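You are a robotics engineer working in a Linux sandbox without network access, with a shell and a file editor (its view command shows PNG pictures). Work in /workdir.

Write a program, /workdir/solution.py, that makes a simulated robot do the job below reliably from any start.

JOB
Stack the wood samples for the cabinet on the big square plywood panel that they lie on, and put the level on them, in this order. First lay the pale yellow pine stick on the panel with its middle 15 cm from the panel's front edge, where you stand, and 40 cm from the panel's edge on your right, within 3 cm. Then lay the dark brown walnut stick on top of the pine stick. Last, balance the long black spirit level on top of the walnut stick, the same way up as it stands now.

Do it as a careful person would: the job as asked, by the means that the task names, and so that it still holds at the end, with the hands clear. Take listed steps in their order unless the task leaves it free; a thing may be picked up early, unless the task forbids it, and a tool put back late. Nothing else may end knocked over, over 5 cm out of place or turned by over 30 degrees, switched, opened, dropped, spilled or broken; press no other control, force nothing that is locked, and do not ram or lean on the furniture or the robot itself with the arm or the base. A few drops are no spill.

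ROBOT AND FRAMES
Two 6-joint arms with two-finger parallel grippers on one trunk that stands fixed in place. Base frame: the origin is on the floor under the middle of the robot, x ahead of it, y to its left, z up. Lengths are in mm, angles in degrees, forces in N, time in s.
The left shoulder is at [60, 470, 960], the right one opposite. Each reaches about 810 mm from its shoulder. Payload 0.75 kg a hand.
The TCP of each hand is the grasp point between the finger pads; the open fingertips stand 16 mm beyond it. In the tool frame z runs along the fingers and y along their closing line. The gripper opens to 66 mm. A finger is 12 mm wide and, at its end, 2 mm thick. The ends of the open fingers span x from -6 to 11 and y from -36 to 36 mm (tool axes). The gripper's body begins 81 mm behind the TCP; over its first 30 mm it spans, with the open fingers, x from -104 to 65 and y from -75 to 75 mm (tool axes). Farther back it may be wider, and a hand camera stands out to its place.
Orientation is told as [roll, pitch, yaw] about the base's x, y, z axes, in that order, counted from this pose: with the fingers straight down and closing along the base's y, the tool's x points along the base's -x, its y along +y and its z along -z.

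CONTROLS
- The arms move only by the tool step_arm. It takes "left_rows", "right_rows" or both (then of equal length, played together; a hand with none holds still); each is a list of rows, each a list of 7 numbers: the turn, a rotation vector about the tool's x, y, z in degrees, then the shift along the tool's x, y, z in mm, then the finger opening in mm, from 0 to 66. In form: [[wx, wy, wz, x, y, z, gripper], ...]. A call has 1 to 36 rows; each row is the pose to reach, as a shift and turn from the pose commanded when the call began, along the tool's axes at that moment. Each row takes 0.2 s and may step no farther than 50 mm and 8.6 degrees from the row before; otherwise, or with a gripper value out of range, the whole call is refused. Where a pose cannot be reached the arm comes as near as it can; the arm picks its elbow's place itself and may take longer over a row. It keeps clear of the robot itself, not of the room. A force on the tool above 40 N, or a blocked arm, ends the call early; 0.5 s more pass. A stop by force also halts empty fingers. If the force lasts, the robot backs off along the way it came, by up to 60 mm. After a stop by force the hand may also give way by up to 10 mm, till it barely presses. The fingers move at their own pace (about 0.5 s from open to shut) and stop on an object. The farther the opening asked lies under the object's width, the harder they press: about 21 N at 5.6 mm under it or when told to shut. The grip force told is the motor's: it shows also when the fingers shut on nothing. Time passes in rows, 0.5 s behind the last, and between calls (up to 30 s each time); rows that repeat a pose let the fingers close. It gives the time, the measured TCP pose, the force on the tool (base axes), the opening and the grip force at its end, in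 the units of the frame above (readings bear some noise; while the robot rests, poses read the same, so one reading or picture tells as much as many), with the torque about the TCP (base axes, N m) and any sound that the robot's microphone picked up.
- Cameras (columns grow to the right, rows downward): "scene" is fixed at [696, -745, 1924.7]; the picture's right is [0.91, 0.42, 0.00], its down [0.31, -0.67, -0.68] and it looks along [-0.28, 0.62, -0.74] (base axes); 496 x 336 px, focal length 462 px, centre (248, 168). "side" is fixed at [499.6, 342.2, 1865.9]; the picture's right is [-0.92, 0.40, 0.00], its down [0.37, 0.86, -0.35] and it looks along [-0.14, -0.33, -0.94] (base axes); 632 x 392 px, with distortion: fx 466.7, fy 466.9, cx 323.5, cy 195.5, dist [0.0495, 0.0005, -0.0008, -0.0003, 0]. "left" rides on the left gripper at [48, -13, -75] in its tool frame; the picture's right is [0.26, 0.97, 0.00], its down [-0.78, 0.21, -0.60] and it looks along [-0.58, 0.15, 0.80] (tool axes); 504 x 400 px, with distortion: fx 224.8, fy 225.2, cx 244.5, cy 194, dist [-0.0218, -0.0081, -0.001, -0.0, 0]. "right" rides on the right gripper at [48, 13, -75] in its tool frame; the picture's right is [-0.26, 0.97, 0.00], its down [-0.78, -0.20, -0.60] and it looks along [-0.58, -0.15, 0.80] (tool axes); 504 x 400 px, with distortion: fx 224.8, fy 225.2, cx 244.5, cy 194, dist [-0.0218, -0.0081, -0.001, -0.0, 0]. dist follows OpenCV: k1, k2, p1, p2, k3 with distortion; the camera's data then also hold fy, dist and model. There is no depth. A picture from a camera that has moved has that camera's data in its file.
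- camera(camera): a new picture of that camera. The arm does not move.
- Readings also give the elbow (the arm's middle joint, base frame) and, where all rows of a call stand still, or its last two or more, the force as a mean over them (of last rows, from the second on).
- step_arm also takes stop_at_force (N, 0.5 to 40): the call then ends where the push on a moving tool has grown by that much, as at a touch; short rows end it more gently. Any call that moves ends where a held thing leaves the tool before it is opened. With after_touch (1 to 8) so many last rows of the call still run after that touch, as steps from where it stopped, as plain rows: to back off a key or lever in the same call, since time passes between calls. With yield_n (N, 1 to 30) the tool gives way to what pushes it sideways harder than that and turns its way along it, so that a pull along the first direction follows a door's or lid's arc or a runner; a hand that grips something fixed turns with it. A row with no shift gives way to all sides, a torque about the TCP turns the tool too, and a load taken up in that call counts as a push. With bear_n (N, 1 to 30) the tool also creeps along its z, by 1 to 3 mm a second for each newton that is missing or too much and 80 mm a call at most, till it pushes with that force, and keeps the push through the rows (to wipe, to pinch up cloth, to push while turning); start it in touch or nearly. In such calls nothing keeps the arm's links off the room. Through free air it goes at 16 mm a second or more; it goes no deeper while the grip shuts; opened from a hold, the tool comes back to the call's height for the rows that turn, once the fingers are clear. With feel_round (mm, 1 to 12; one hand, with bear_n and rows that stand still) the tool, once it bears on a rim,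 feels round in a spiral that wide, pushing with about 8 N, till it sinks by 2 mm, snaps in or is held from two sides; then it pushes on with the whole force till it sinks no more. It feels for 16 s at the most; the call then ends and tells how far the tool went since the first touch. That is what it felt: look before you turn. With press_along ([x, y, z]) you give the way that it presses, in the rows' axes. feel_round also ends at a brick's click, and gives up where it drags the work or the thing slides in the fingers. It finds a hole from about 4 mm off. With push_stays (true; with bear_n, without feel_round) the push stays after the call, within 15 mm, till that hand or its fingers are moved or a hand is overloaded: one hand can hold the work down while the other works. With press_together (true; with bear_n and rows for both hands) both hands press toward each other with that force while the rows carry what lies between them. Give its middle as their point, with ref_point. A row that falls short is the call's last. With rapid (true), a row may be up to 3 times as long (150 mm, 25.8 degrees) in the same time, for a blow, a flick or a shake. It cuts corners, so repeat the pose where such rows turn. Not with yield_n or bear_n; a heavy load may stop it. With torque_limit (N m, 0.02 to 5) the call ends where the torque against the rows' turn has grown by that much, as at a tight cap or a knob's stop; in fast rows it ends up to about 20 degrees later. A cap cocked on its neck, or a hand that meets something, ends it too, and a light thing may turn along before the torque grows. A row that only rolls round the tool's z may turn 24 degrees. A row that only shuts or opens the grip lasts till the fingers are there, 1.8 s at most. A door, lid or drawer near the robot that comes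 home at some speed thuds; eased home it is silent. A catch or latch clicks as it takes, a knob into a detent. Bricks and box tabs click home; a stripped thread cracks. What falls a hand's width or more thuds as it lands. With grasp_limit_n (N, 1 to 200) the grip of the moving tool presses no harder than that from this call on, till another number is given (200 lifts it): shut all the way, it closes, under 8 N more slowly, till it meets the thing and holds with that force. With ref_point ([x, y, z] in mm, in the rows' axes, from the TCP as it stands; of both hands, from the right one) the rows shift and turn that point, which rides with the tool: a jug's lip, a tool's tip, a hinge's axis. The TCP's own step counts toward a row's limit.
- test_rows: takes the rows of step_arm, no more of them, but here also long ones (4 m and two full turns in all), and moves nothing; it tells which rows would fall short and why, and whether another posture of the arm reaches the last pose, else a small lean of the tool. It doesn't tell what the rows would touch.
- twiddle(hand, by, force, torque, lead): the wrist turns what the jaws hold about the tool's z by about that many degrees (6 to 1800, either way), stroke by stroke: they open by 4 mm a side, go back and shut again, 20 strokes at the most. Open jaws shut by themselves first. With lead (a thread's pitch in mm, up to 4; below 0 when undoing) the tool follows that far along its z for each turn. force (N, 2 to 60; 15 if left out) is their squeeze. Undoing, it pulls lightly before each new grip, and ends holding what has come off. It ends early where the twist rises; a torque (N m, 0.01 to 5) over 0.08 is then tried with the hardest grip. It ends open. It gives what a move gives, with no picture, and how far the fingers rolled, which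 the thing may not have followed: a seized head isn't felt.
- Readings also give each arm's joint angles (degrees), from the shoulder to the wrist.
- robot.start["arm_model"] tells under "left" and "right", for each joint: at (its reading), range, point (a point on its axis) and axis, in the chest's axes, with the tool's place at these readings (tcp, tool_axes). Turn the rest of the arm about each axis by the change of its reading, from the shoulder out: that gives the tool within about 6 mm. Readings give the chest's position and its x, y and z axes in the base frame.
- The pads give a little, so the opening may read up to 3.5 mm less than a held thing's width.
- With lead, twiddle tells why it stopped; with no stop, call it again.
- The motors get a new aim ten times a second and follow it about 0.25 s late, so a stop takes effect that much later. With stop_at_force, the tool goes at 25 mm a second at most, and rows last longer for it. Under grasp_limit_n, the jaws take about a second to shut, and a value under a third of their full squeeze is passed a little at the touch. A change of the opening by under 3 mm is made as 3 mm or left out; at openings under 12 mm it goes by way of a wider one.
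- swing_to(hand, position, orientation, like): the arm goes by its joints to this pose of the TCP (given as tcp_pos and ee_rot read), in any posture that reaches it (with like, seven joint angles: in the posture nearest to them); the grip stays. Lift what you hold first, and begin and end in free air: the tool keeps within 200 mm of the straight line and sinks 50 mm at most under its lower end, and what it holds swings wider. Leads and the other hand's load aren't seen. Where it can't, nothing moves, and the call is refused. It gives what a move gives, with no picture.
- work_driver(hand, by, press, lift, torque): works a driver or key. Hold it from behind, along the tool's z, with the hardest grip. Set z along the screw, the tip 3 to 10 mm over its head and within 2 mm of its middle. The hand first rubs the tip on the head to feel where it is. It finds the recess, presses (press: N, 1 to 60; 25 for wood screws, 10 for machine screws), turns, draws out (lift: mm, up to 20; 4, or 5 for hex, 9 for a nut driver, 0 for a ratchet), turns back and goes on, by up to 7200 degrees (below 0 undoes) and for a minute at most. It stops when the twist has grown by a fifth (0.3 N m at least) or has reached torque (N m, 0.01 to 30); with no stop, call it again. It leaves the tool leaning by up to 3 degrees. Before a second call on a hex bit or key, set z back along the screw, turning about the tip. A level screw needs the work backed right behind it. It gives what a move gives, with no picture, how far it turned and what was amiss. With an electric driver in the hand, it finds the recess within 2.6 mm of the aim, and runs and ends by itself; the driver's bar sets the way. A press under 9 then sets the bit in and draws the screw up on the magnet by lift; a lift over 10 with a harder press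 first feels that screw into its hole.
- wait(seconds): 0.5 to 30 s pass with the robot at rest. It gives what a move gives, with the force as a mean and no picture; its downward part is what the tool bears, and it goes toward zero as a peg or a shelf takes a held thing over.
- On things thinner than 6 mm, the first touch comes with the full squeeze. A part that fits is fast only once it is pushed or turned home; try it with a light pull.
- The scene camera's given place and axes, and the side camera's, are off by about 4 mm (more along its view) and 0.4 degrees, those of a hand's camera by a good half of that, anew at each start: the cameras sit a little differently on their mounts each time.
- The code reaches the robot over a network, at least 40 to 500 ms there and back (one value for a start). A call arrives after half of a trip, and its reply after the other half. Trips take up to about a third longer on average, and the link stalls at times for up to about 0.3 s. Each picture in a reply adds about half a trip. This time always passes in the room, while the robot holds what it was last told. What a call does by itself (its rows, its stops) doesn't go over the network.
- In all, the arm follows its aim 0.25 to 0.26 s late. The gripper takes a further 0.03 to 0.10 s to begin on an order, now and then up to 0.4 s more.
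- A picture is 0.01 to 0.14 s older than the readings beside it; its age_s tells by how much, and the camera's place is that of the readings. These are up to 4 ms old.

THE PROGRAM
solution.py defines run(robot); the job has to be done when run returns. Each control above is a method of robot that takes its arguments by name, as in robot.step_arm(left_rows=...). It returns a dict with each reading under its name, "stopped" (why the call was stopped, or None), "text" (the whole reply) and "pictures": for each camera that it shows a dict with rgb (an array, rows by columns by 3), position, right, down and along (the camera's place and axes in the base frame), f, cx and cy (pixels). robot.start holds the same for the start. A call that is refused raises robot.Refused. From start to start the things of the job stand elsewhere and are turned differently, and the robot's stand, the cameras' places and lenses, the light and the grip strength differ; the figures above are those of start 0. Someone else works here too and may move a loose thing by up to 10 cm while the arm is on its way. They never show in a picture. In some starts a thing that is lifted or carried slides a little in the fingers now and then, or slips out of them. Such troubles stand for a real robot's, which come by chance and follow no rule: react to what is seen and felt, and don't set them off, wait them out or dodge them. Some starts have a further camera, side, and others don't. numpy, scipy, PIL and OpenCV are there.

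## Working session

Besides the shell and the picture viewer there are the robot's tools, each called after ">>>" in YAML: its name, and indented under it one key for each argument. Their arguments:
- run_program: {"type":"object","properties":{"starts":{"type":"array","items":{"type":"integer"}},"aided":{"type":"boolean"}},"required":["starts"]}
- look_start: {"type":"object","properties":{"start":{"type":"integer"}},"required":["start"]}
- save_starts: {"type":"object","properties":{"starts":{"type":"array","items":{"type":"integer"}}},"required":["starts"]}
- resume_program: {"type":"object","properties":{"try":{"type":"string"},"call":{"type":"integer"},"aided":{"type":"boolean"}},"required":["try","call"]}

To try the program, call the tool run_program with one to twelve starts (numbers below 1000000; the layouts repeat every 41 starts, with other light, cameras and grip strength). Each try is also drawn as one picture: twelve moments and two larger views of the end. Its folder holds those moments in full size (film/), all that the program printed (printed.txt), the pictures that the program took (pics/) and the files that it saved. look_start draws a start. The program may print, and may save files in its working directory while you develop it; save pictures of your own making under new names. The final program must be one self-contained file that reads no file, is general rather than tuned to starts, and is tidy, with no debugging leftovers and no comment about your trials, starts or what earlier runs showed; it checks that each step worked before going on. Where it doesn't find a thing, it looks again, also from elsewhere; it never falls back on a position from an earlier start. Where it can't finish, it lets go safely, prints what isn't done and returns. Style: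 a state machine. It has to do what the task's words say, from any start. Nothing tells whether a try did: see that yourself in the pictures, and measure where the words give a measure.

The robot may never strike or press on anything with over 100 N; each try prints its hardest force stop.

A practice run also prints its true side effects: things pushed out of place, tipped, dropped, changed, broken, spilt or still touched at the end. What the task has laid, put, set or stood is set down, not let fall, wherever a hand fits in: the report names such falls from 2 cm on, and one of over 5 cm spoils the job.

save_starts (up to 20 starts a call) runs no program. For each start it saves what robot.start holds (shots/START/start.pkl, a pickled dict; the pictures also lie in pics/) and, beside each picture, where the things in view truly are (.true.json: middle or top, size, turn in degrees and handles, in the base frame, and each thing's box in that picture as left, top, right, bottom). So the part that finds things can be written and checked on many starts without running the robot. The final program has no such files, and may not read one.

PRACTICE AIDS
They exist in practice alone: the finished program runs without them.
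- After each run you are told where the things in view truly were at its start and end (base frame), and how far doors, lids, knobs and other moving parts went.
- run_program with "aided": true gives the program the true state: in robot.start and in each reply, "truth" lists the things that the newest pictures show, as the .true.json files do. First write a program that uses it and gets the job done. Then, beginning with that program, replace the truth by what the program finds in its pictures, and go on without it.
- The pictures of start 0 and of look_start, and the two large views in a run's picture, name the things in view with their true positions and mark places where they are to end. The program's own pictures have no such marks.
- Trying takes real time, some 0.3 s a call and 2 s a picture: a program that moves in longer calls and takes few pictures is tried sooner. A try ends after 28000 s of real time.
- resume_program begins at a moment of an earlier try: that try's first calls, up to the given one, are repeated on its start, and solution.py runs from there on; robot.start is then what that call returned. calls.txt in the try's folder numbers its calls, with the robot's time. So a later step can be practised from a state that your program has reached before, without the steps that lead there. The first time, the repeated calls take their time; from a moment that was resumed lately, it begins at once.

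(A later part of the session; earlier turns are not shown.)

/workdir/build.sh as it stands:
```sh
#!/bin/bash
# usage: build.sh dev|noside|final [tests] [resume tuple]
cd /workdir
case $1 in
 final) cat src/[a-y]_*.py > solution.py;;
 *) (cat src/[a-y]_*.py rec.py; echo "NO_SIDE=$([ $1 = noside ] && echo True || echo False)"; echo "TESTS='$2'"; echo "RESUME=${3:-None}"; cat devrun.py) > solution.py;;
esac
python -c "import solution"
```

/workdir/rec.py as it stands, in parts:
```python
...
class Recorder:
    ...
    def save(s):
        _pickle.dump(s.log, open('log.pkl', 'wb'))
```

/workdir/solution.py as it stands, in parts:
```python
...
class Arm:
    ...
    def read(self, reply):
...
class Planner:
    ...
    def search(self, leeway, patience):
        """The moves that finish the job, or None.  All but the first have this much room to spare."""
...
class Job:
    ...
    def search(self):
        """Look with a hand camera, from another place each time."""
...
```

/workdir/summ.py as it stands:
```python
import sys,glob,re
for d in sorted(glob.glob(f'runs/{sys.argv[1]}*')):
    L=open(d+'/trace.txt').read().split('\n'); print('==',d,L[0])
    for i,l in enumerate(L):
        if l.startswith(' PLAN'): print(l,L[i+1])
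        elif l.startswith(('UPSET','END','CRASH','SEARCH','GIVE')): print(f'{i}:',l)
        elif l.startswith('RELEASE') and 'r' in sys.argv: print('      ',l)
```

```bash
cd /workdir && export OMP_NUM_THREADS=1 && python summ.py 028 2>&1 | cut -c1-200 | head -50
```

```text
== runs/028_start100 cameras ['scene', 'side']
 PLAN 4.4s     walnut R drag s18 p0 r0 o62/62 (366,-93,-60)->(332,-237,-59) z0 c1.0
 PLAN 2.4s     pine L lift s0 p12 r0 o66/66 (515,253,0)->(329,12,-74) z87 c1.5
 PLAN 1.2s     pine R lift s0 p24 r0 o66/66 (329,10,105)->(413,-36,50) z42 c1.3
 PLAN 1.3s     walnut R lift s0 p24 r0 o62/62 (335,-239,122)->(415,-34,51) z88 c1.4
 PLAN 1.1s     level R lift s-36 p34 r0 o54/54 (524,-54,90)->(416,-32,52) z118 c1.9
268: END moves 5 upsets 0
== runs/028_start123 cameras ['scene', 'side']
 PLAN 2.0s     pine L lift s0 p12 r0 o66/66 (390,200,0)->(397,69,-20) z42 c1.1
 PLAN 1.4s     walnut L lift s0 p34 r0 o62/62 (360,-25,5)->(396,66,-20) z87 c1.6
 PLAN 1.2s     level L drag s-206 p18 r0 o54/54 (587,38,-81)->(556,321,-74) z0 c1.2
 PLAN 1.2s     level L lift s0 p24 r0 o54/54 (548,323,-75)->(396,66,-20) z118 c1.4
205: END moves 4 upsets 0
== runs/028_start124 cameras ['scene', 'side']
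 PLAN 1.8s     walnut R drag s0 p0 r0 o62/62 (375,-163,55)->(389,-276,60) z0 c1.0
 PLAN 1.2s     pine L lift s0 p34 r0 o66/66 (352,215,0)->(400,-26,-90) z42 c1.7
 PLAN 1.2s     walnut R lift s0 p24 r0 o62/62 (388,-278,60)->(402,-29,89) z87 c1.4
 PLAN 1.2s     level R lift s0 p34 r0 o54/54 (516,-119,98)->(401,-28,90) z118 c1.6
198: END moves 4 upsets 0
== runs/028_start125 cameras ['scene', 'side']
 PLAN 3.7s     pine L drag s0 p12 r0 o66/66 (549,204,0)->(335,16,-89) z0 c1.8
 PLAN 1.5s     pine R lift s0 p24 r0 o66/66 (337,17,90)->(454,-82,29) z42 c1.3
 PLAN 1.3s     walnut R lift s0 p24 r0 o62/62 (466,-209,-21)->(455,-80,30) z88 c1.3
 PLAN 1.3s     level R drag s-206 p18 r-14 o66/54 (624,-93,82)->(548,-281,75) z0 c1.3
 PLAN 1.2s     level R lift s0 p24 r0 o54/54 (547,-282,75)->(454,-79,30) z118 c1.5
251: END moves 5 upsets 0
== runs/028_start126 cameras ['scene', 'side']
 PLAN 2.0s     pine L lift s0 p34 r0 o66/66 (409,82,0)->(401,-28,-90) z42 c1.6
 PLAN 1.3s     walnut R lift s0 p24 r0 o62/62 (386,-250,119)->(403,-30,89) z87 c1.4
 PLAN 1.4s     level R drag s-206 p34 r0 o54/54 (546,68,83)->(494,-128,75) z0 c1.2
 PLAN 1.1s     level R lift s0 p34 r0 o54/54 (492,-130,75)->(404,-29,88) z118 c1.5
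202: END moves 4 upsets 0
== runs/028_start127 cameras ['scene', 'side']
 PLAN 1.7s     walnut R drag s-72 p0 r0 o62/62 (365,-70,54)->(322,-34,120) z0 c1.1
 PLAN 1.3s     pine L lift s0 p24 r0 o66/66 (365,264,0)->(404,16,-50) z42 c1.4
 PLAN 1.3s     walnut L lift s0 p24 r0 o62/62 (324,-37,-59)->(402,13,-49) z87 c1.3
 PLAN 1.5s     level L drag s-206 p18 r14 o66/54 (560,-86,-84)->(496,67,-59) z0 c1.4
 PLAN 1.0s     level L lift s0 p34 r0 o54/54 (497,58,-59)->(402,12,-50) z118 c1.4
245: END moves 5 upsets 0
== runs/028_start128 cameras ['scene', 'side']
 PLAN 1.7s     pine L lift s0 p34 r0 o66/66 (425,108,0)->(405,-35,-90) z42 c1.7
 PLAN 1.5s     walnut R lift s18 p24 r0 o62/62 (324,-115,134)->(404,-38,90) z87 c1.5
 PLAN 1.3s     level R drag s-206 p0 r-14 o66/54 (551,-23,90)->(499,-134,90) z0 c1.2
 PLAN 1.0s     level R lift s0 p34 r0 o54/54 (501,-138,89)->(404,-38,90) z118 c1.4
163: UPSET the right arm stopped: stopped in row 8 (right hand): the held thing left the tool; the commanded pose is now the measured one
 PLAN 1.1s     level R lift s-18 p24 r0 o54/54 (503,-138,90)->(404,-38,90) z118 c1.5
227: END moves 5 upsets 1
== runs/028_start129 cameras ['scene', 'side']
 PLAN 28.5s     walnut R drag s0 p0 r0 o62/62 (482,-257,-15)->(486,-288,-14) z0 c0.9
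 PLAN 5.8s     walnut R lift s0 p0 r0 o62/62 (484,-291,-13)->(486,-338,15) z42 c1.1
```

```bash
cd /workdir && export OMP_NUM_THREADS=1 && cat loop.py | head -70
```

```text
"""closed-loop planner test: python loop.py first last [v]; 0..29 known layouts, 100+ synthetic"""
import pickle,os,copy
from t8 import *
from multiprocessing import Pool
def base(s):
    f=f'v/base_{s}.pkl'
    d,th=load(s); w=World(Body(Fake(d,['scene','side'])))
    if not os.path.exists(f):
        w.survey(); pickle.dump(({n:(t.size,t.pose) for n,t in w.things.items()},w.panel.pose,w.obstacles,w.in_sight),open(f,'wb'))
    things,panel,w.obstacles,w.in_sight=pickle.load(open(f,'rb'))
    w.things={n:Thing(n,*v) for n,v in things.items()}; w.panel=Thing('panel',np.zeros(3),panel); w.corner_seen=True
    return w
def layout(k):
    if k<100: return base(k)
    rng=np.random.default_rng(k); s=int(rng.choice([6,16,8,7,23,12,13,17,19,20,24,29,2,0,1,4,25,9] if k<200 else [6,16,16,8,20])); w=base(s); w.base=s
    P=w.panel.pose; far=P[0,3]>280
    while True:
        th={}
        for n,(x,y,yaw) in dict(level=((160,340),(300,510),(0,180)),pine=((55,250),(470,690),(0,0)),walnut=((65,270),(170,375),(0,180))).items():
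            for _ in range(50):
                t=Thing(n,np.array(SIZES[n]),P@flat_pose(rng.uniform(*x),rng.uniform(*y),SIZES[n][2]/2,rng.uniform(*yaw)))
                if not look_up(np.maximum(w.obstacles,footprints(th.values(),25)),carry(t.pose,t.underside(8))).any() and carry(inverse(P),t.corners())[:,0].min()>-75: th[n]=t; break
        if len(th)==3: break
    w.things=th; return w
def one(k):
    cv2.setNumThreads(1); rng=np.random.default_rng(k+5); w=layout(k); P=Planner(w); log=[]; times=[]; end='LONG'
    for n in range(16):
        if layers_done(w.things,w.goal)==3: end='ok'; break
        t0=time.process_time(); moves=P.plan(); times.append(time.process_time()-t0)
        if not moves: end='NONE'; break
        m=moves[0]; log.append(describe(m)+' [%d] %.0fs'%(len(moves),times[-1])); t=m.target
        if m.support: s=w.things[m.support]; t=flat_pose(*s.middle[:2],t[2,3],yaw_of(t)+wrap(yaw_of(s.pose)-yaw_of(t),180))
        sd=(4,4,2) if m.dragged else (2,2,1) if m.support else (3,3,1.2)
        e=rng.normal(0,sd); w.things[m.thing.name]=m.thing.at(nudged(t,np.array([e[0],e[1],0,0,0,e[2]])))
        for x in w.things.values(): x.pose=nudged(x.pose,np.r_[rng.normal(0,0.4,2),0,0,0,rng.normal(0,0.1)])
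    return k,end,log,times,getattr(w,'base',k)
if __name__=='__main__':
    ks=[k for r in sys.argv[1].split(',') for k in (range(int(r.split('-')[0]),int(r.split('-')[1])+1) if '-' in r else [int(r)])]; R=[]
    with Pool(2) as p:
        for k,end,log,times,b in p.imap(one,ks):
            R.append((end,len(log),sum(times),sum(' r0 ' not in l for l in log),sum('drag' in l for l in log)))
            if 'v' in sys.argv: print(k,b,end,*log,sep='\n    ',flush=True)
            elif end!='ok' or len(log)>7 or sum(times)>60: print(k,'base',b,end,len(log),'moves %.0fs'%sum(times),flush=True)
    ok=[r for r in R if r[0]=='ok']; print('ok',len(ok),'of',len(R),'moves %.2f'%np.mean([r[1] for r in ok]),'time %.1f'%np.mean([r[2] for r in R]),'rolled %.2f drags %.2f'%(np.mean([r[3] for r in ok]),np.mean([r[4] for r in ok])))
```

```bash
cd /workdir && export OMP_NUM_THREADS=1 && python summ.py 028 2>&1 | cut -c1-200 | sed -n 48,100p
```

```text
== runs/028_start129 cameras ['scene', 'side']
 PLAN 28.5s     walnut R drag s0 p0 r0 o62/62 (482,-257,-15)->(486,-288,-14) z0 c0.9
 PLAN 5.8s     walnut R lift s0 p0 r0 o62/62 (484,-291,-13)->(486,-338,15) z42 c1.1
 PLAN 1.9s     level R drag s-206 p18 r0 o54/54 (546,17,11)->(485,-188,45) z0 c1.5
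 PLAN 1.4s     pine L drag s-36 p12 r0 o66/66 (521,189,0)->(377,10,-89) z0 c1.2
 PLAN 1.1s     pine R lift s0 p34 r0 o66/66 (384,14,90)->(496,-38,40) z42 c1.5
 PLAN 1.2s     walnut R lift s0 p34 r0 o62/62 (485,-340,16)->(497,-36,40) z87 c1.6
 PLAN 1.1s     level R lift s-36 p34 r0 o54/54 (487,-188,46)->(499,-36,40) z118 c1.6
314: UPSET the right arm stopped: stopped in row 10 (right hand): the held thing left the tool; the commanded pose is now the measured one
 PLAN 1.3s     level R lift s-18 p34 r0 o54/54 (490,-199,50)->(498,-36,41) z118 c1.6
367: END moves 8 upsets 1
== runs/028_start130 cameras ['scene', 'side']
 PLAN 3.0s     pine L drag s-55 p18 r0 o66/66 (442,74,0)->(382,-34,-89) z0 c1.2
 PLAN 1.5s     level R drag s-206 p18 r-14 o66/54 (660,-149,88)->(594,-332,60) z0 c1.6
 PLAN 1.2s     walnut R drag s-36 p0 r0 o62/62 (492,-194,15)->(454,-284,30) z0 c1.0
 PLAN 0.9s     pine R lift s0 p24 r0 o66/66 (381,-34,90)->(500,-133,40) z42 c1.3
 PLAN 1.2s     walnut R lift s0 p24 r0 o62/62 (450,-282,30)->(498,-137,39) z87 c1.2
 PLAN 1.1s     level R lift s0 p24 r0 o54/54 (590,-330,60)->(499,-137,40) z118 c1.4
282: END moves 6 upsets 0
== runs/028_start131 cameras ['scene', 'side']
 PLAN 2.0s     pine L lift s-18 p24 r0 o66/66 (500,144,0)->(510,71,-40) z42 c1.4
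 PLAN 1.3s     walnut L drag s-72 p34 r0 o62/62 (466,-106,-31)->(428,-29,-59) z0 c1.4
 PLAN 1.1s     walnut L lift s0 p34 r0 o62/62 (428,-28,-59)->(510,71,-40) z88 c1.4
 PLAN 1.2s     level L drag s-118 p0 r41 o66/54 (692,179,-103)->(531,171,-29) z0 c2.8
 PLAN 0.8s     level L lift s-36 p34 r0 o54/54 (529,167,-29)->(512,70,-39) z118 c2.0
244: END moves 5 upsets 0
== runs/028_start132 cameras ['scene', 'side']
 PLAN 1.9s     pine L lift s0 p34 r0 o66/66 (361,144,0)->(402,-37,-90) z42 c1.7
 PLAN 1.3s     walnut R lift s-18 p24 r0 o62/62 (386,-170,143)->(400,-39,89) z87 c1.4
 PLAN 1.1s     level R drag s-206 p18 r0 o54/54 (536,-6,89)->(495,-136,90) z0 c1.1
 PLAN 1.2s     level R lift s0 p34 r0 o54/54 (498,-139,90)->(401,-38,88) z118 c1.4
207: END moves 4 upsets 0
== runs/028_start146 cameras ['scene', 'side']
 PLAN 1.9s     pine L drag s-55 p18 r0 o66/66 (480,105,0)->(387,-37,-89) z0 c1.3
 PLAN 1.4s     walnut R drag s-72 p0 r14 o66/62 (552,-186,-43)->(565,-335,-44) z0 c1.2
 PLAN 1.1s     pine R lift s0 p24 r0 o66/66 (395,-37,90)->(506,-136,40) z42 c1.3
 PLAN 1.3s     walnut R lift s0 p24 r0 o62/62 (566,-338,-43)->(507,-134,41) z88 c1.4
 PLAN 1.3s     level R drag s-206 p0 r-41 o66/54 (701,-121,99)->(565,-285,60) z0 c2.8
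 PLAN 1.4s     level R lift s0 p24 r0 o54/54 (568,-284,60)->(508,-133,41) z118 c1.4
309: END moves 6 upsets 0
```

```bash
cd /workdir && export OMP_NUM_THREADS=1 && timeout 560 python loop.py 100-139 2>&1 | tail
```

```text
107 base 16 ok 7 moves 92s
ok 40 of 40 moves 4.72 time 10.1 rolled 0.28 drags 1.48
```

```bash
cd /workdir && ./build.sh final && wc -l solution.py && awk 'length>120{print FILENAME": "FNR": "length}' solution.py; python -m pyflakes solution.py 2>&1 | head; python - <<'E'
import ast,re,collections
src=open('/workdir/solution.py').read(); t=ast.parse(src)
names=collections.Counter(re.findall(r'[A-Za-z_][A-Za-z_0-9]*',src))
defs=set()
for n in ast.walk(t):
    if isinstance(n,(ast.FunctionDef,ast.ClassDef)): defs.add(n.name)
    if isinstance(n,ast.Assign):
        for x in n.targets:
            for y in ast.walk(x):
                if isinstance(y,ast.Name): defs.add(y.id)
                if isinstance(y,ast.Attribute): defs.add(y.attr)
    if isinstance(n,(ast.Import,ast.ImportFrom)):
        for a in n.names: defs.add(a.asname or a.name)
    if isinstance(n,ast.arg): defs.add(n.arg)
print('used once:',sorted(d for d in defs if names[d]<2))
# unused arguments
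for f in ast.walk(t):
    if isinstance(f,ast.FunctionDef):
        used={x.id for x in ast.walk(f) if isinstance(x,ast.Name)}
        for a in f.args.args:
            if a.arg not in used and a.arg!='self': print('unused arg',f.name,a.arg)
        loads={x.id for x in ast.walk(f) if isinstance(x,ast.Name) and isinstance(x.ctx,ast.Load)}
        for x in ast.walk(f):
            if isinstance(x,ast.Name) and isinstance(x.ctx,ast.Store) and x.id not in loads and x.id!='_': print('unused local',f.name,x.id)
print([l for l in src.splitlines() if re.search(r'\b(open\(|print\(|truth|pickle|trial|debug|TODO|test|earlier run|start \d)',l)])
E
```

```text
1867 solution.py
python3.13: No module named pyflakes
used once: ['approach', 'drag', 'give_up', 'inspect', 'lift', 'line_up', 'recover', 'release', 'set_down', 'stand_up']
['        print(f"Not done: {\'; \'.join(STEPS[done:])}. The last trouble was that {self.trouble}.")']
```

>>> run_program:
  starts: [30,31,32,33,34,35,36,37,38,39,40]
  aided: false

```text
start 30: the program ran to its end; ended at 341 s after 219 calls; force stops 0; side effects: none; picture: runs/029_start30/film.png
truly, at the start (base frame, mm): pine offcut middle [392.0, 244.0, 955.0], turned -90.0 degrees; square plywood panel middle [1014.0, 339.0, 926.0], turned -89.0 degrees; walnut offcut middle [437.0, -182.0, 947.0], turned 113.0 degrees; spirit level middle [550.0, -20.0, 955.0], turned -90.0 degrees; tape measure middle [450.0, 330.0, 965.0], turned -90.0 degrees
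truly, at the end (base frame, mm): pine offcut middle [404.0, -28.0, 955.0], turned 130.0 degrees; square plywood panel middle [1014.0, 339.0, 926.0], turned -89.0 degrees; walnut offcut middle [407.0, -30.0, 993.0], turned 40.0 degrees; spirit level middle [409.0, -31.0, 1031.0], turned -140.0 degrees; tape measure middle [450.0, 330.0, 965.0], turned -90.0 degrees

start 31: the program ran to its end; ended at 218 s after 178 calls; force stops 0; side effects: none; picture: runs/029_start31/film.png
truly, at the start (base frame, mm): pine offcut middle [402.0, 307.0, 955.0], turned -90.0 degrees; square plywood panel middle [1064.0, 389.0, 926.0], turned -89.0 degrees; walnut offcut middle [400.0, -116.0, 947.0], turned -5.0 degrees; spirit level middle [521.0, 108.0, 955.0], turned 41.0 degrees; tape measure middle [500.0, 380.0, 965.0], turned -90.0 degrees
truly, at the end (base frame, mm): pine offcut middle [449.0, 14.0, 955.0], turned 179.0 degrees; square plywood panel middle [1064.0, 389.0, 926.0], turned -89.0 degrees; walnut offcut middle [449.0, 15.0, 993.0], turned 90.0 degrees; spirit level middle [450.0, 12.0, 1031.0], turned 89.0 degrees; tape measure middle [500.0, 380.0, 965.0], turned -90.0 degrees

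start 32: the program ran to its end; ended at 271 s after 168 calls; force stops 0; side effects: none; picture: runs/029_start32/film.png
truly, at the start (base frame, mm): pine offcut middle [403.0, 259.0, 955.0], turned -90.0 degrees; square plywood panel middle [1014.0, 339.0, 926.0], turned -89.0 degrees; walnut offcut middle [364.0, -219.0, 947.0], turned 145.0 degrees; spirit level middle [589.0, -72.0, 955.0], turned -74.0 degrees; tape measure middle [450.0, 330.0, 965.0], turned -90.0 degrees
truly, at the end (base frame, mm): pine offcut middle [406.0, -34.0, 955.0], turned 180.0 degrees; square plywood panel middle [1014.0, 339.0, 926.0], turned -89.0 degrees; walnut offcut middle [407.0, -31.0, 993.0], turned 91.0 degrees; spirit level middle [407.0, -30.0, 1031.0], turned -89.0 degrees; tape measure middle [450.0, 330.0, 965.0], turned -90.0 degrees

start 33: the program ran to its end; ended at 357 s after 236 calls; force stops 0; side effects: none; picture: runs/029_start33/film.png
truly, at the start (base frame, mm): pine offcut middle [357.0, 128.0, 955.0], turned -90.0 degrees; square plywood panel middle [1014.0, 239.0, 926.0], turned -89.0 degrees; walnut offcut middle [406.0, -175.0, 947.0], turned -14.0 degrees; spirit level middle [601.0, -164.0, 955.0], turned 107.0 degrees; tape measure middle [450.0, 230.0, 965.0], turned -90.0 degrees
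truly, at the end (base frame, mm): pine offcut middle [405.0, -130.0, 955.0], turned 129.0 degrees; square plywood panel middle [1014.0, 239.0, 926.0], turned -89.0 degrees; walnut offcut middle [408.0, -131.0, 993.0], turned 39.0 degrees; spirit level middle [407.0, -132.0, 1031.0], turned 38.0 degrees

start 34: the program ran to its end; ended at 275 s after 216 calls; force stops 0; side effects: none; picture: runs/029_start34/film.png
truly, at the start (base frame, mm): pine offcut middle [464.0, 262.0, 955.0], turned -90.0 degrees; square plywood panel middle [1014.0, 339.0, 926.0], turned -89.0 degrees; walnut offcut middle [358.0, -196.0, 947.0], turned 117.0 degrees; spirit level middle [550.0, -20.0, 955.0], turned -90.0 degrees; tape measure middle [450.0, 330.0, 965.0], turned -90.0 degrees
truly, at the end (base frame, mm): pine offcut middle [401.0, -28.0, 955.0], turned -30.0 degrees; square plywood panel middle [1014.0, 339.0, 926.0], turned -89.0 degrees; walnut offcut middle [403.0, -27.0, 993.0], turned 60.0 degrees; spirit level middle [403.0, -26.0, 1031.0], turned -120.0 degrees; tape measure middle [450.0, 330.0, 965.0], turned -90.0 degrees

start 35: the program ran to its end; ended at 1580 s after 967 calls; force stops 13, the hardest at 43 N; side effects: level tipped; picture: runs/029_start35/film.png
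truly, at the start (base frame, mm): pine offcut middle [368.0, 63.0, 955.0], turned -90.0 degrees; square plywood panel middle [1064.0, 289.0, 926.0], turned -89.0 degrees; walnut offcut middle [519.0, -141.0, 947.0], turned 65.0 degrees; spirit level middle [643.0, -77.0, 955.0], turned 85.0 degrees; tape measure middle [500.0, 280.0, 965.0], turned -90.0 degrees
truly, at the end (base frame, mm): pine offcut middle [456.0, -77.0, 955.0], turned 131.0 degrees; square plywood panel middle [1064.0, 289.0, 926.0], turned -89.0 degrees; walnut offcut middle [454.0, -74.0, 993.0], turned 43.0 degrees; spirit level middle [485.0, -431.0, 944.0], turned 0.0 degrees
Not done: the level does not rest on the walnut stick. The last trouble was that the right arm stopped: stopped in row 6 (right hand): the held thing left the tool; the commanded pose is now the measured one.

start 36: the program ran to its end; ended at 313 s after 244 calls; force stops 0; side effects: none; picture: runs/029_start36/film.png
truly, at the start (base frame, mm): pine offcut middle [517.0, 88.0, 955.0], turned -90.0 degrees; square plywood panel middle [1114.0, 239.0, 926.0], turned -89.0 degrees; walnut offcut middle [427.0, -179.0, 947.0], turned 129.0 degrees; spirit level middle [650.0, -120.0, 955.0], turned -90.0 degrees
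truly, at the end (base frame, mm): pine offcut middle [507.0, -130.0, 955.0], turned 69.0 degrees; square plywood panel middle [1114.0, 239.0, 926.0], turned -89.0 degrees; walnut offcut middle [508.0, -130.0, 993.0], turned -21.0 degrees; spirit level middle [510.0, -128.0, 1031.0], turned 157.0 degrees

start 37: the program ran to its end; ended at 286 s after 219 calls; force stops 0; side effects: none; picture: runs/029_start37/film.png
truly, at the start (base frame, mm): pine offcut middle [404.0, 122.0, 955.0], turned -90.0 degrees; square plywood panel middle [1064.0, 289.0, 926.0], turned -89.0 degrees; walnut offcut middle [375.0, -229.0, 947.0], turned 72.0 degrees; spirit level middle [629.0, -4.0, 955.0], turned 77.0 degrees; tape measure middle [500.0, 280.0, 965.0], turned -90.0 degrees
truly, at the end (base frame, mm): pine offcut middle [457.0, -80.0, 955.0], turned 100.0 degrees; square plywood panel middle [1064.0, 289.0, 926.0], turned -89.0 degrees; walnut offcut middle [457.0, -79.0, 993.0], turned 9.0 degrees; spirit level middle [460.0, -78.0, 1031.0], turned 9.0 degrees

start 38: the program ran to its end; ended at 216 s after 165 calls; force stops 0; side effects: none; picture: runs/029_start38/film.png
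truly, at the start (base frame, mm): pine offcut middle [381.0, 249.0, 955.0], turned -90.0 degrees; square plywood panel middle [1014.0, 389.0, 926.0], turned -89.0 degrees; walnut offcut middle [440.0, -192.0, 947.0], turned -133.0 degrees; spirit level middle [605.0, -19.0, 955.0], turned 88.0 degrees; tape measure middle [450.0, 380.0, 965.0], turned -90.0 degrees
truly, at the end (base frame, mm): pine offcut middle [403.0, 18.0, 955.0], turned -180.0 degrees; square plywood panel middle [1014.0, 389.0, 926.0], turned -89.0 degrees; walnut offcut middle [404.0, 19.0, 993.0], turned -90.0 degrees; spirit level middle [404.0, 18.0, 1031.0], turned 90.0 degrees; tape measure middle [450.0, 380.0, 965.0], turned -90.0 degrees

start 39: the program ran to its end; ended at 272 s after 204 calls; force stops 0; side effects: none; picture: runs/029_start39/film.png
truly, at the start (base frame, mm): pine offcut middle [369.0, 250.0, 955.0], turned -90.0 degrees; square plywood panel middle [1064.0, 389.0, 926.0], turned -89.0 degrees; walnut offcut middle [374.0, -200.0, 947.0], turned 58.0 degrees; spirit level middle [515.0, 63.0, 955.0], turned 37.0 degrees; tape measure middle [500.0, 380.0, 965.0], turned -90.0 degrees
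truly, at the end (base frame, mm): pine offcut middle [455.0, 16.0, 955.0], turned -119.0 degrees; square plywood panel middle [1064.0, 389.0, 926.0], turned -89.0 degrees; walnut offcut middle [451.0, 17.0, 993.0], turned 152.0 degrees; spirit level middle [449.0, 17.0, 1031.0], turned -28.0 degrees; tape measure middle [500.0, 380.0, 965.0], turned -90.0 degrees

start 40: the program ran to its end; ended at 234 s after 174 calls; force stops 0; side effects: none; picture: runs/029_start40/film.png
truly, at the start (base frame, mm): pine offcut middle [436.0, 205.0, 955.0], turned -90.0 degrees; square plywood panel middle [1014.0, 389.0, 926.0], turned -89.0 degrees; walnut offcut middle [327.0, -144.0, 947.0], turned -27.0 degrees; spirit level middle [584.0, 8.0, 955.0], turned 95.0 degrees; tape measure middle [450.0, 380.0, 965.0], turned -90.0 degrees
truly, at the end (base frame, mm): pine offcut middle [403.0, 16.0, 955.0], turned 180.0 degrees; square plywood panel middle [1014.0, 389.0, 926.0], turned -89.0 degrees; walnut offcut middle [402.0, 15.0, 993.0], turned -90.0 degrees; spirit level middle [403.0, 15.0, 1031.0], turned 89.0 degrees; tape measure middle [450.0, 380.0, 965.0], turned -90.0 degrees
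```

View /workdir/runs/029_start35/film.png

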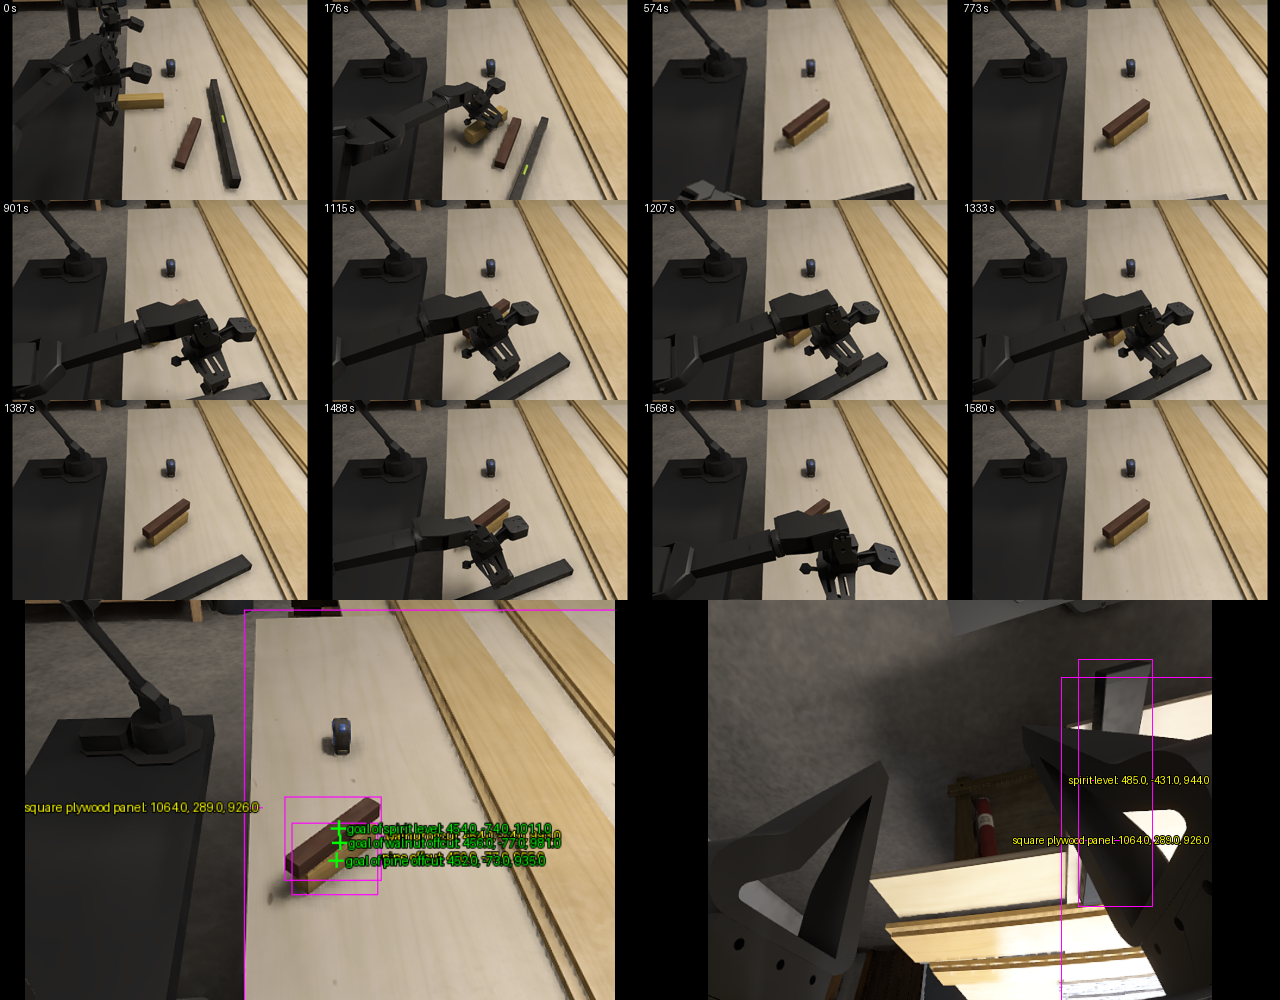

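```bash
cd /workdir && ls runs/029_start35 && ls runs/029_start35/pics | wc -l && head -c 1500 runs/029_start35/calls.txt && grep -n -i "stop\|left the" runs/029_start35/calls.txt | cut -c1-220 | head -60
```

```text
calls.txt
film
film.png
pics
printed.txt
solution.py
542
1 2.5 s step_arm
2 4.7 s step_arm
3 8.0 s step_arm
4 8.3 s camera
5 8.7 s camera
6 18.5 s step_arm
7 21.1 s step_arm
8 22.5 s step_arm
9 22.8 s camera
10 23.2 s camera
11 23.6 s camera
12 26.1 s step_arm
13 27.5 s step_arm
14 27.8 s camera
15 30.5 s step_arm
16 32.2 s step_arm
17 33.5 s step_arm
18 35.4 s step_arm
19 37.2 s step_arm
20 39.2 s step_arm
21 41.0 s step_arm
22 42.8 s step_arm
23 44.6 s step_arm
24 46.2 s step_arm
25 47.8 s step_arm
26 49.2 s step_arm
27 50.6 s step_arm
28 52.4 s step_arm
29 54.8 s step_arm
30 56.3 s step_arm
31 58.1 s step_arm
32 61.1 s step_arm
33 61.4 s camera
34 61.8 s camera
35 67.1 s step_arm
36 69.5 s step_arm
37 70.9 s step_arm
38 71.2 s camera
39 71.6 s camera
40 72.0 s camera
41 74.6 s step_arm
42 76.0 s step_arm
43 76.3 s camera
44 78.6 s step_arm
45 80.4 s step_arm
46 81.8 s step_arm
47 83.0 s step_arm
48 84.7 s step_arm
49 86.5 s step_arm
50 87.8 s step_arm
51 88.2 s camera
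52 88.6 s camera
53 89.1 s camera
54 92.1 s step_arm
55 92.3 s camera
56 94.7 s step_arm
57 95.0 s camera
58 97.5 s step_arm
59 97.7 s camera
60 100.1 s step_arm
61 100.3 s camera
62 102.7 s step_arm
63 103.0 s camera
64 105.5 s step_arm
65 105.8 s camera
66 106.4 s camera
67 106.9 s camera
68 107.3 s camera
69 110.0 s step_arm
70 110.3 s camera
71 110.8 s camera
72 111.2 s camera
73 113.5 s step_arm
74 114.9 s step_arm
75 116.3 s step_arm
76 117.6 s step_arm
77 119.5 s step_arm
78 121.9 s step_arm
79 123.2 s step_arm
80 125.2 s step_arm
81 127.8 s step_arm
82 130.
```

```bash
cd /workdir && ls runs/029_start35/pics | head -8; ls runs/029_start35/pics | grep png | sed 's/.*_//' | sort | uniq -c; ls runs/029_start35/pics | grep png | tr '\n' ' ' | cut -c1-3000; echo; awk '{print $1,$2,substr($4,1,1)}' runs/029_start35/calls.txt | sed -n 150,420p | tr '\n' ';'
```

```text
000_left.json
000_left.png
000_right.json
000_right.png
000_scene.json
000_scene.png
000_side.json
000_side.png
     12 left.png
     89 right.png
     85 scene.png
     85 side.png
000_left.png 000_right.png 000_scene.png 000_side.png 005_scene.png 006_side.png 011_right.png 012_scene.png 013_side.png 016_right.png 041_scene.png 042_side.png 047_left.png 048_scene.png 049_side.png 052_left.png 062_left.png 063_scene.png 064_side.png 066_left.png 069_left.png 071_left.png 074_left.png 076_left.png 079_left.png 080_left.png 081_scene.png 082_side.png 084_left.png 085_scene.png 086_side.png 099_scene.png 1000_side.png 1001_right.png 1003_scene.png 1004_side.png 100_side.png 105_right.png 106_scene.png 107_side.png 112_right.png 120_right.png 122_scene.png 123_side.png 125_right.png 127_right.png 130_right.png 132_right.png 133_right.png 134_scene.png 135_side.png 138_right.png 139_scene.png 140_side.png 155_scene.png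 156_side.png 160_right.png 161_scene.png 162_side.png 165_right.png 174_right.png 175_scene.png 176_side.png 178_right.png 182_right.png 183_right.png 184_scene.png 185_side.png 188_right.png 189_scene.png 190_side.png 206_scene.png 207_side.png 210_right.png 211_scene.png 212_side.png 215_right.png 226_scene.png 227_side.png 228_right.png 231_scene.png 232_side.png 235_right.png 236_scene.png 237_side.png 239_right.png 256_scene.png 257_side.png 260_right.png 261_scene.png 262_side.png 264_right.png 310_scene.png 311_side.png 312_right.png 314_scene.png 315_side.png 318_right.png 319_scene.png 320_side.png 324_right.png 331_right.png 332_scene.png 333_side.png 335_right.png 336_right.png 337_scene.png 338_side.png 341_right.png 342_scene.png 343_side.png 354_scene.png 355_side.png 358_right.png 359_scene.png 360_side.png 363_right.png 406_scene.png 407_side.png 408_right.png 410_scene.png 411_side.png 414_right.png 415_scene.png 416_side.png 418_right.png 428_scene.png 429_side.png 430_right.png 432_scene.png 433_side.png 436_right.png 437_scene.png 438_side.png 440_right.png 451_scene.png 452_side.png 453_right.png 455_scene.png 456_side.png 459_right.png 460_scene.png 461_side.png 464_right.png 508_scene.png 509_side.png 510_right.png 512_scene.png 513_side.png 516_right.png 517_scene.png 518_side.png 520_right.png 526_right.png 527_scene.png 528_side.png 531_right.png 532_right.png 533_scene.png 534_side.png 537_right.png 538_scene.png 539_side.png 550_scene.png 551_side.png 554_right.png 555_scene.png 556_side.png 558_right.png 600_scene.png 601_side.png 602_right.png 604_scene.png 605_side.png 608_right.png 609_scene.png 610_side.png 612_right.png 626_scene.png 627_side.png 630_right.png 631_scene.png 632_side.png 634_right.png 645_scene.png 646_side.png 647_right.png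 649_scene.png 650_side.png 653_right.png 654_scene.png 655_side.png 657_right.png 700_scene.png 701_side.png 702_right.png 704_scene.png 705_side.png 708_right.png 709_scene.png 710_side.png 713_right.png 724_scene.png 725_side.png 726_right.png 728_scene.png 729_side.png 732_right.png 733_scene.png 734_side.png 736_right.png 777_scene.png 778_side.png 779_right.png 781_scene.png 782_side.png 785_right.png 786_scene.png 787_side.png 789_right.p

150 226.1 s;151 226.4 c;152 226.8 c;153 227.3 c;154 230.3 s;155 230.6 c;156 232.3 s;157 233.6 s;158 235.3 s;159 235.6 c;160 236.3 c;161 236.7 c;162 237.2 c;163 240.2 s;164 241.5 s;165 241.7 c;166 242.2 c;167 242.6 c;168 245.2 s;169 246.6 s;170 248.0 s;171 249.4 s;172 250.8 s;173 252.1 s;174 253.5 s;175 254.9 s;176 256.7 s;177 258.6 s;178 259.9 s;179 261.5 s;180 264.1 s;181 266.4 s;182 266.7 c;183 267.1 c;184 272.8 s;185 274.1 s;186 274.4 c;187 274.8 c;188 275.3 c;189 277.9 s;190 279.1 s;191 279.4 c;192 281.6 s;193 283.7 s;194 284.9 s;195 286.9 s;196 289.9 s;197 291.9 s;198 294.3 s;199 295.9 s;200 297.3 s;201 297.6 c;202 298.0 c;203 298.5 c;204 315.0 s;205 315.3 c;206 315.7 c;207 322.0 s;208 323.3 s;209 323.6 c;210 324.1 c;211 324.5 c;212 327.2 s;213 327.5 c;214 329.5 s;215 331.1 s;216 332.9 s;217 334.6 s;218 336.8 s;219 338.6 s;220 340.6 s;221 342.4 s;222 344.4 s;223 345.7 s;224 347.5 s;225 349.3 s;226 350.8 s;227 352.9 s;228 355.8 s;229 356.0 c;230 356.5 c;231 362.8 s;232 364.4 s;233 364.7 c;234 365.1 c;235 365.5 c;236 368.5 s;237 368.8 c;238 370.7 s;239 372.2 s;240 373.4 s;241 374.6 s;242 375.8 s;243 377.6 s;244 379.4 s;245 381.2 s;246 383.5 s;247 385.1 s;248 388.1 s;249 391.1 s;250 394.1 s;251 395.5 s;252 396.9 s;253 398.2 s;254 399.6 s;255 401.0 s;256 402.9 s;257 404.3 s;258 405.7 s;259 407.1 s;260 408.4 s;261 409.7 s;262 411.1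 s;263 412.5 s;264 413.9 s;265 415.3 s;266 416.7 s;267 418.1 s;268 419.6 s;269 420.9 s;270 422.3 s;271 423.7 s;272 425.1 s;273 426.4 s;274 428.2 s;275 430.8 s;276 432.6 s;277 433.9 s;278 435.4 s;279 438.1 s;280 438.5 c;281 438.9 c;282 439.4 c;283 453.9 s;284 454.2 c;285 454.6 c;286 460.3 s;287 461.7 s;288 462.0 c;289 462.4 c;290 462.9 c;291 465.7 s;292 466.9 s;293 468.0 s;294 468.3 c;295 470.2 s;296 472.0 s;297 473.9 s;298 475.6 s;299 477.0 s;300 478.2 s;301 478.5 c;302 478.9 c;303 479.3 c;304 481.4 s;305 481.7 c;306 482.3 c;307 482.8 c;308 483.1 c;309 486.1 s;310 487.3 s;311 487.7 c;312 488.1 c;313 488.5 c;314 490.9 s;315 492.3 s;316 493.6 s;317 495.1 s;318 496.5 s;319 498.3 s;320 500.2 s;321 501.6 s;322 504.0 s;323 506.8 s;324 507.0 c;325 507.4 c;326 513.3 s;327 514.7 s;328 515.0 c;329 515.4 c;330 515.8 c;331 518.6 s;332 519.8 s;333 520.0 c;334 522.0 s;335 523.5 s;336 524.8 s;337 525.9 s;338 527.1 s;339 528.9 s;340 530.8 s;341 532.6 s;342 534.9 s;343 536.5 s;344 539.5 s;345 542.2 s;346 545.3 s;347 546.6 s;348 548.0 s;349 549.4 s;350 550.8 s;351 552.2 s;352 553.6 s;353 555.0 s;354 556.4 s;355 557.8 s;356 559.1 s;357 560.5 s;358 561.9 s;359 563.3 s;360 564.6 s;361 566.0 s;362 567.4 s;363 568.8 s;364 570.1 s;365 571.6 s;366 573.0 s;367 574.3 s;368 576.1 s;369 578.7 s;370 580.5 s;371 581.7 s;372 582.9 s;373 585.7 s;374 585.9 c;375 586.3 c;376 586.8 c;377 597.0 s;378 597.3 c;379 597.8 c;380 602.5 s;381 604.1 s;382 604.4 c;383 604.8 c;384 605.2 c;385 608.0 s;386 608.3 c;387 610.1 s;388 611.7 s;389 613.0 s;390 614.1 s;391 615.3 s;392 616.9 s;393 619.5 s;394 620.9 s;395 622.5 s;396 622.7 c;397 623.2 c;398 623.6 c;399 637.1 s;400 637.3 c;401 637.8 c;402 643.1 s;403 644.6 s;404 644.9 c;405 645.3 c;406 645.7 c;407 648.6 s;408 648.9 c;409 650.8 s;410 652.6 s;411 653.8 s;412 655.0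 s;413 656.2 s;414 657.2 s;415 659.0 s;416 661.6 s;417 662.8 s;418 664.3 s;419 664.6 c;420 665.0 c;
```

```bash
cd /workdir && python - <<'E'
from PIL import Image, ImageDraw
import glob,os
d='runs/029_start35/pics/'
ids=['206_scene','207_side','210_right','215_right','226_scene','227_side','228_right','231_scene','232_side','235_right','239_right','256_scene','257_side','260_right','264_right','310_scene','311_side','312_right','314_scene','315_side']
W,H=400,280
im=Image.new('RGB',(W*4,H*5))
for i,n in enumerate(ids):
    p=Image.open(d+n+'.png').convert('RGB').resize((W,H)); ImageDraw.Draw(p).text((4,4),n,fill=(255,255,0)); im.paste(p,((i%4)*W,(i//4)*H))
os.makedirs('v',exist_ok=True); im.save('v/s35_a.png')
E
```

```text
(no output)
```

View /workdir/v/s35_a.png

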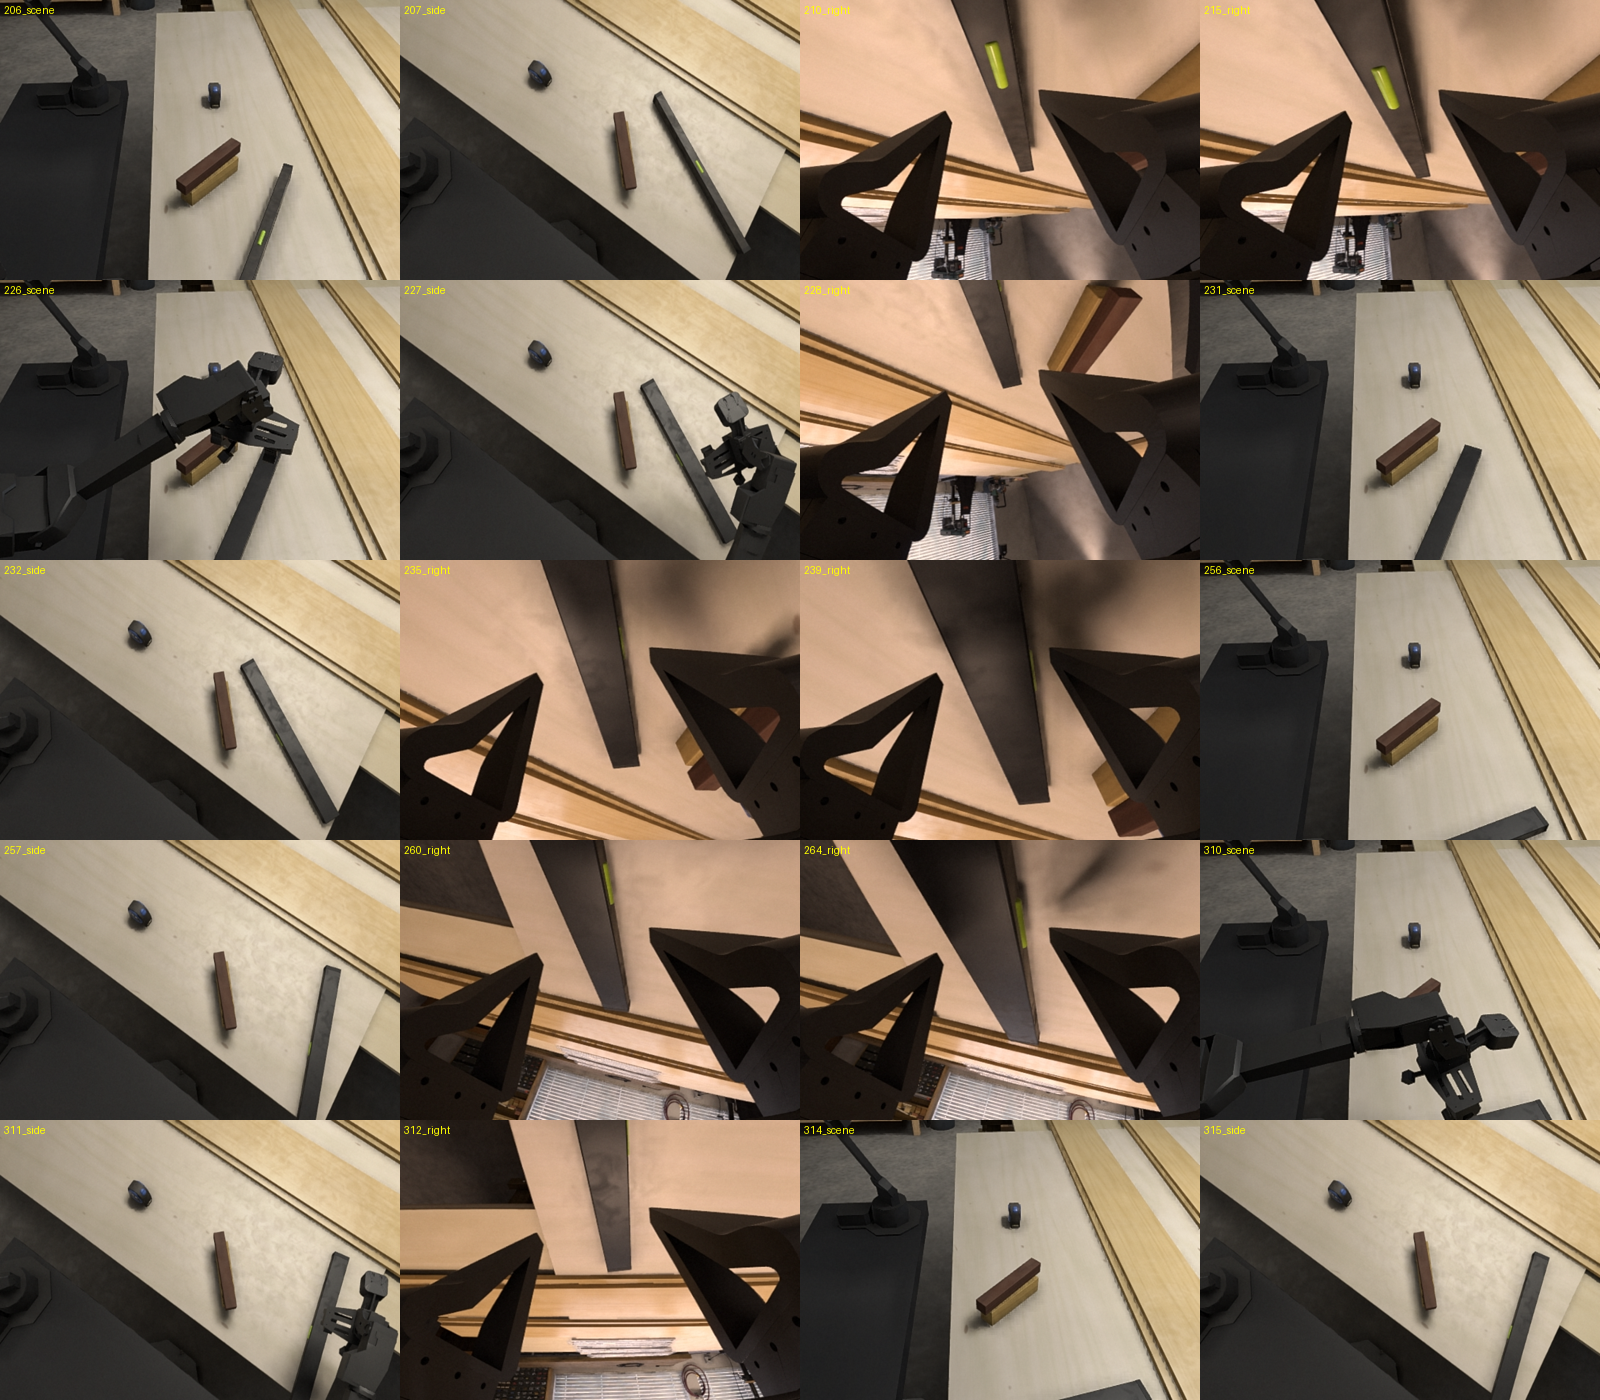

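```bash
cd /workdir && cp solution.py final_029.py && ./build.sh dev
```

```text
(no output)
```

>>> run_program:
  starts: [35]
  aided: true

```text
start 35: the program ran to its end; ended at 306 s after 224 calls; force stops 0; side effects: none; picture: runs/030_start35/film.png
truly, at the start (base frame, mm): pine offcut middle [368.0, 63.0, 955.0], turned -90.0 degrees; square plywood panel middle [1064.0, 289.0, 926.0], turned -89.0 degrees; walnut offcut middle [519.0, -141.0, 947.0], turned 65.0 degrees; spirit level middle [643.0, -77.0, 955.0], turned 85.0 degrees; tape measure middle [500.0, 280.0, 965.0], turned -90.0 degrees
truly, at the end (base frame, mm): pine offcut middle [455.0, -78.0, 955.0], turned 131.0 degrees; square plywood panel middle [1064.0, 289.0, 926.0], turned -89.0 degrees; walnut offcut middle [456.0, -76.0, 993.0], turned 43.0 degrees; spirit level middle [458.0, -75.0, 1031.0], turned 43.0 degrees
```

```bash
cd /workdir && cat res.py rec.py && grep -n "SURVEY\[\|PLAN" runs/030_start35/trace.txt | cut -c1-170 | tail -8; cat summ.py
```

```text
"""res.py dev|noside tests RUN:snap ... -> builds a resumable program and prints the call numbers"""
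import sys,pickle,subprocess
L=[]
for spec in sys.argv[3:]:
    run,i=spec.split(':'); i=int(i)
    log=pickle.load(open(f'runs/{run}/log.pkl','rb')); n=pickle.load(open(f'runs/{run}/snaps.pkl','rb'))[i][1]
    L.append((run,i,log[n-1][2]['time_s'])); print(run,'call',n-1,'t',L[-1][2])
subprocess.run(['./build.sh',sys.argv[1],sys.argv[2],repr(L)])


import pickle as _pickle
np.set_printoptions(precision=1, suppress=True, linewidth=220, floatmode='fixed')
class Recorder:
    def __init__(s, robot):
        s.r = robot; s.start = robot.start; s.Refused = robot.Refused; s.log = [('start', {}, robot.start)]; s.f = open('trace.txt', 'w'); s.truth = None; s.known = {}
    def note(s, *a):
        print(*a, file=s.f, flush=True)
    def __getattr__(s, name):
        def call(**k):
            r = getattr(s.r, name)(**k); s.log.append((name, k, r))
            if 'truth' in r:
                s.known.update({t['name']: t for t in r['truth']}); s.truth = list(s.known.values())
            if name == 'step_arm':
                h = 'left' if 'left_rows' in k else 'right'; rows = k[h + '_rows']
                s.note(f"   #{len(s.log)-1} t{r['time_s']:.0f} {h[0]} n{len(rows)} g{rows[-1][6]:.0f}", r[h + '_tcp_pos'], r[h + '_ee_rot'], 'F', r[h + '_ft_force'], 'w', r[h + '_width'], r[h + '_grasp_force'], r['stopped'] or '', [v for kk, v in r.items() if 'reach' in kk] or '', [v for kk, v in r.items() if 'sound' in kk or 'hear' in kk] or '')
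            return r
        return call
    def save(s):
        _pickle.dump(s.log, open('log.pkl', 'wb'))
161: SURVEY[15] 0.7s corner True goal [451.8 -80.8] l(540,-278,955|62.5) w(516,-141,947|65.6) p(452,-78,955|41.6)  TRUTH p(455,-78,955|221.0 t0.0) w(519,-141,947|65.0 t0.
162:PLAN 
163: PLAN 0.7s
213: SURVEY[21] 0.7s corner True goal [451.8 -80.8] l(540,-278,955|62.5) w(453,-76,993|43.1) p(452,-77,955|41.5)  TRUTH p(455,-78,955|221.0 t0.0) w(456,-76,993|43.0 t0.0)
214:PLAN 
215: PLAN 0.5s
261: SURVEY[27] 0.7s corner True goal [451.8 -80.8] l(455,-74,1032|43.6) w(453,-75,993|42.8) p(452,-77,955|41.5)  TRUTH p(455,-78,955|221.0 t0.0) w(456,-76,993|43.0 t0.0)
262:PLAN 
import sys,glob,re
for d in sorted(glob.glob(f'runs/{sys.argv[1]}*')):
    L=open(d+'/trace.txt').read().split('\n'); print('==',d,L[0])
    for i,l in enumerate(L):
        if l.startswith(' PLAN'): print(l,L[i+1])
        elif l.startswith(('UPSET','END','CRASH','SEARCH','GIVE')): print(f'{i}:',l)
        elif l.startswith('RELEASE') and 'r' in sys.argv: print('      ',l)
```

```bash
cd /workdir && ./build.sh dev "" "('030_start35',21,0)" && sed -n 226,232p runs/029_start35/calls.txt
```

```text
226 350.8 s step_arm
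227 352.9 s step_arm
228 355.8 s step_arm
229 356.0 s camera
230 356.5 s camera
231 362.8 s step_arm
232 364.4 s step_arm
```

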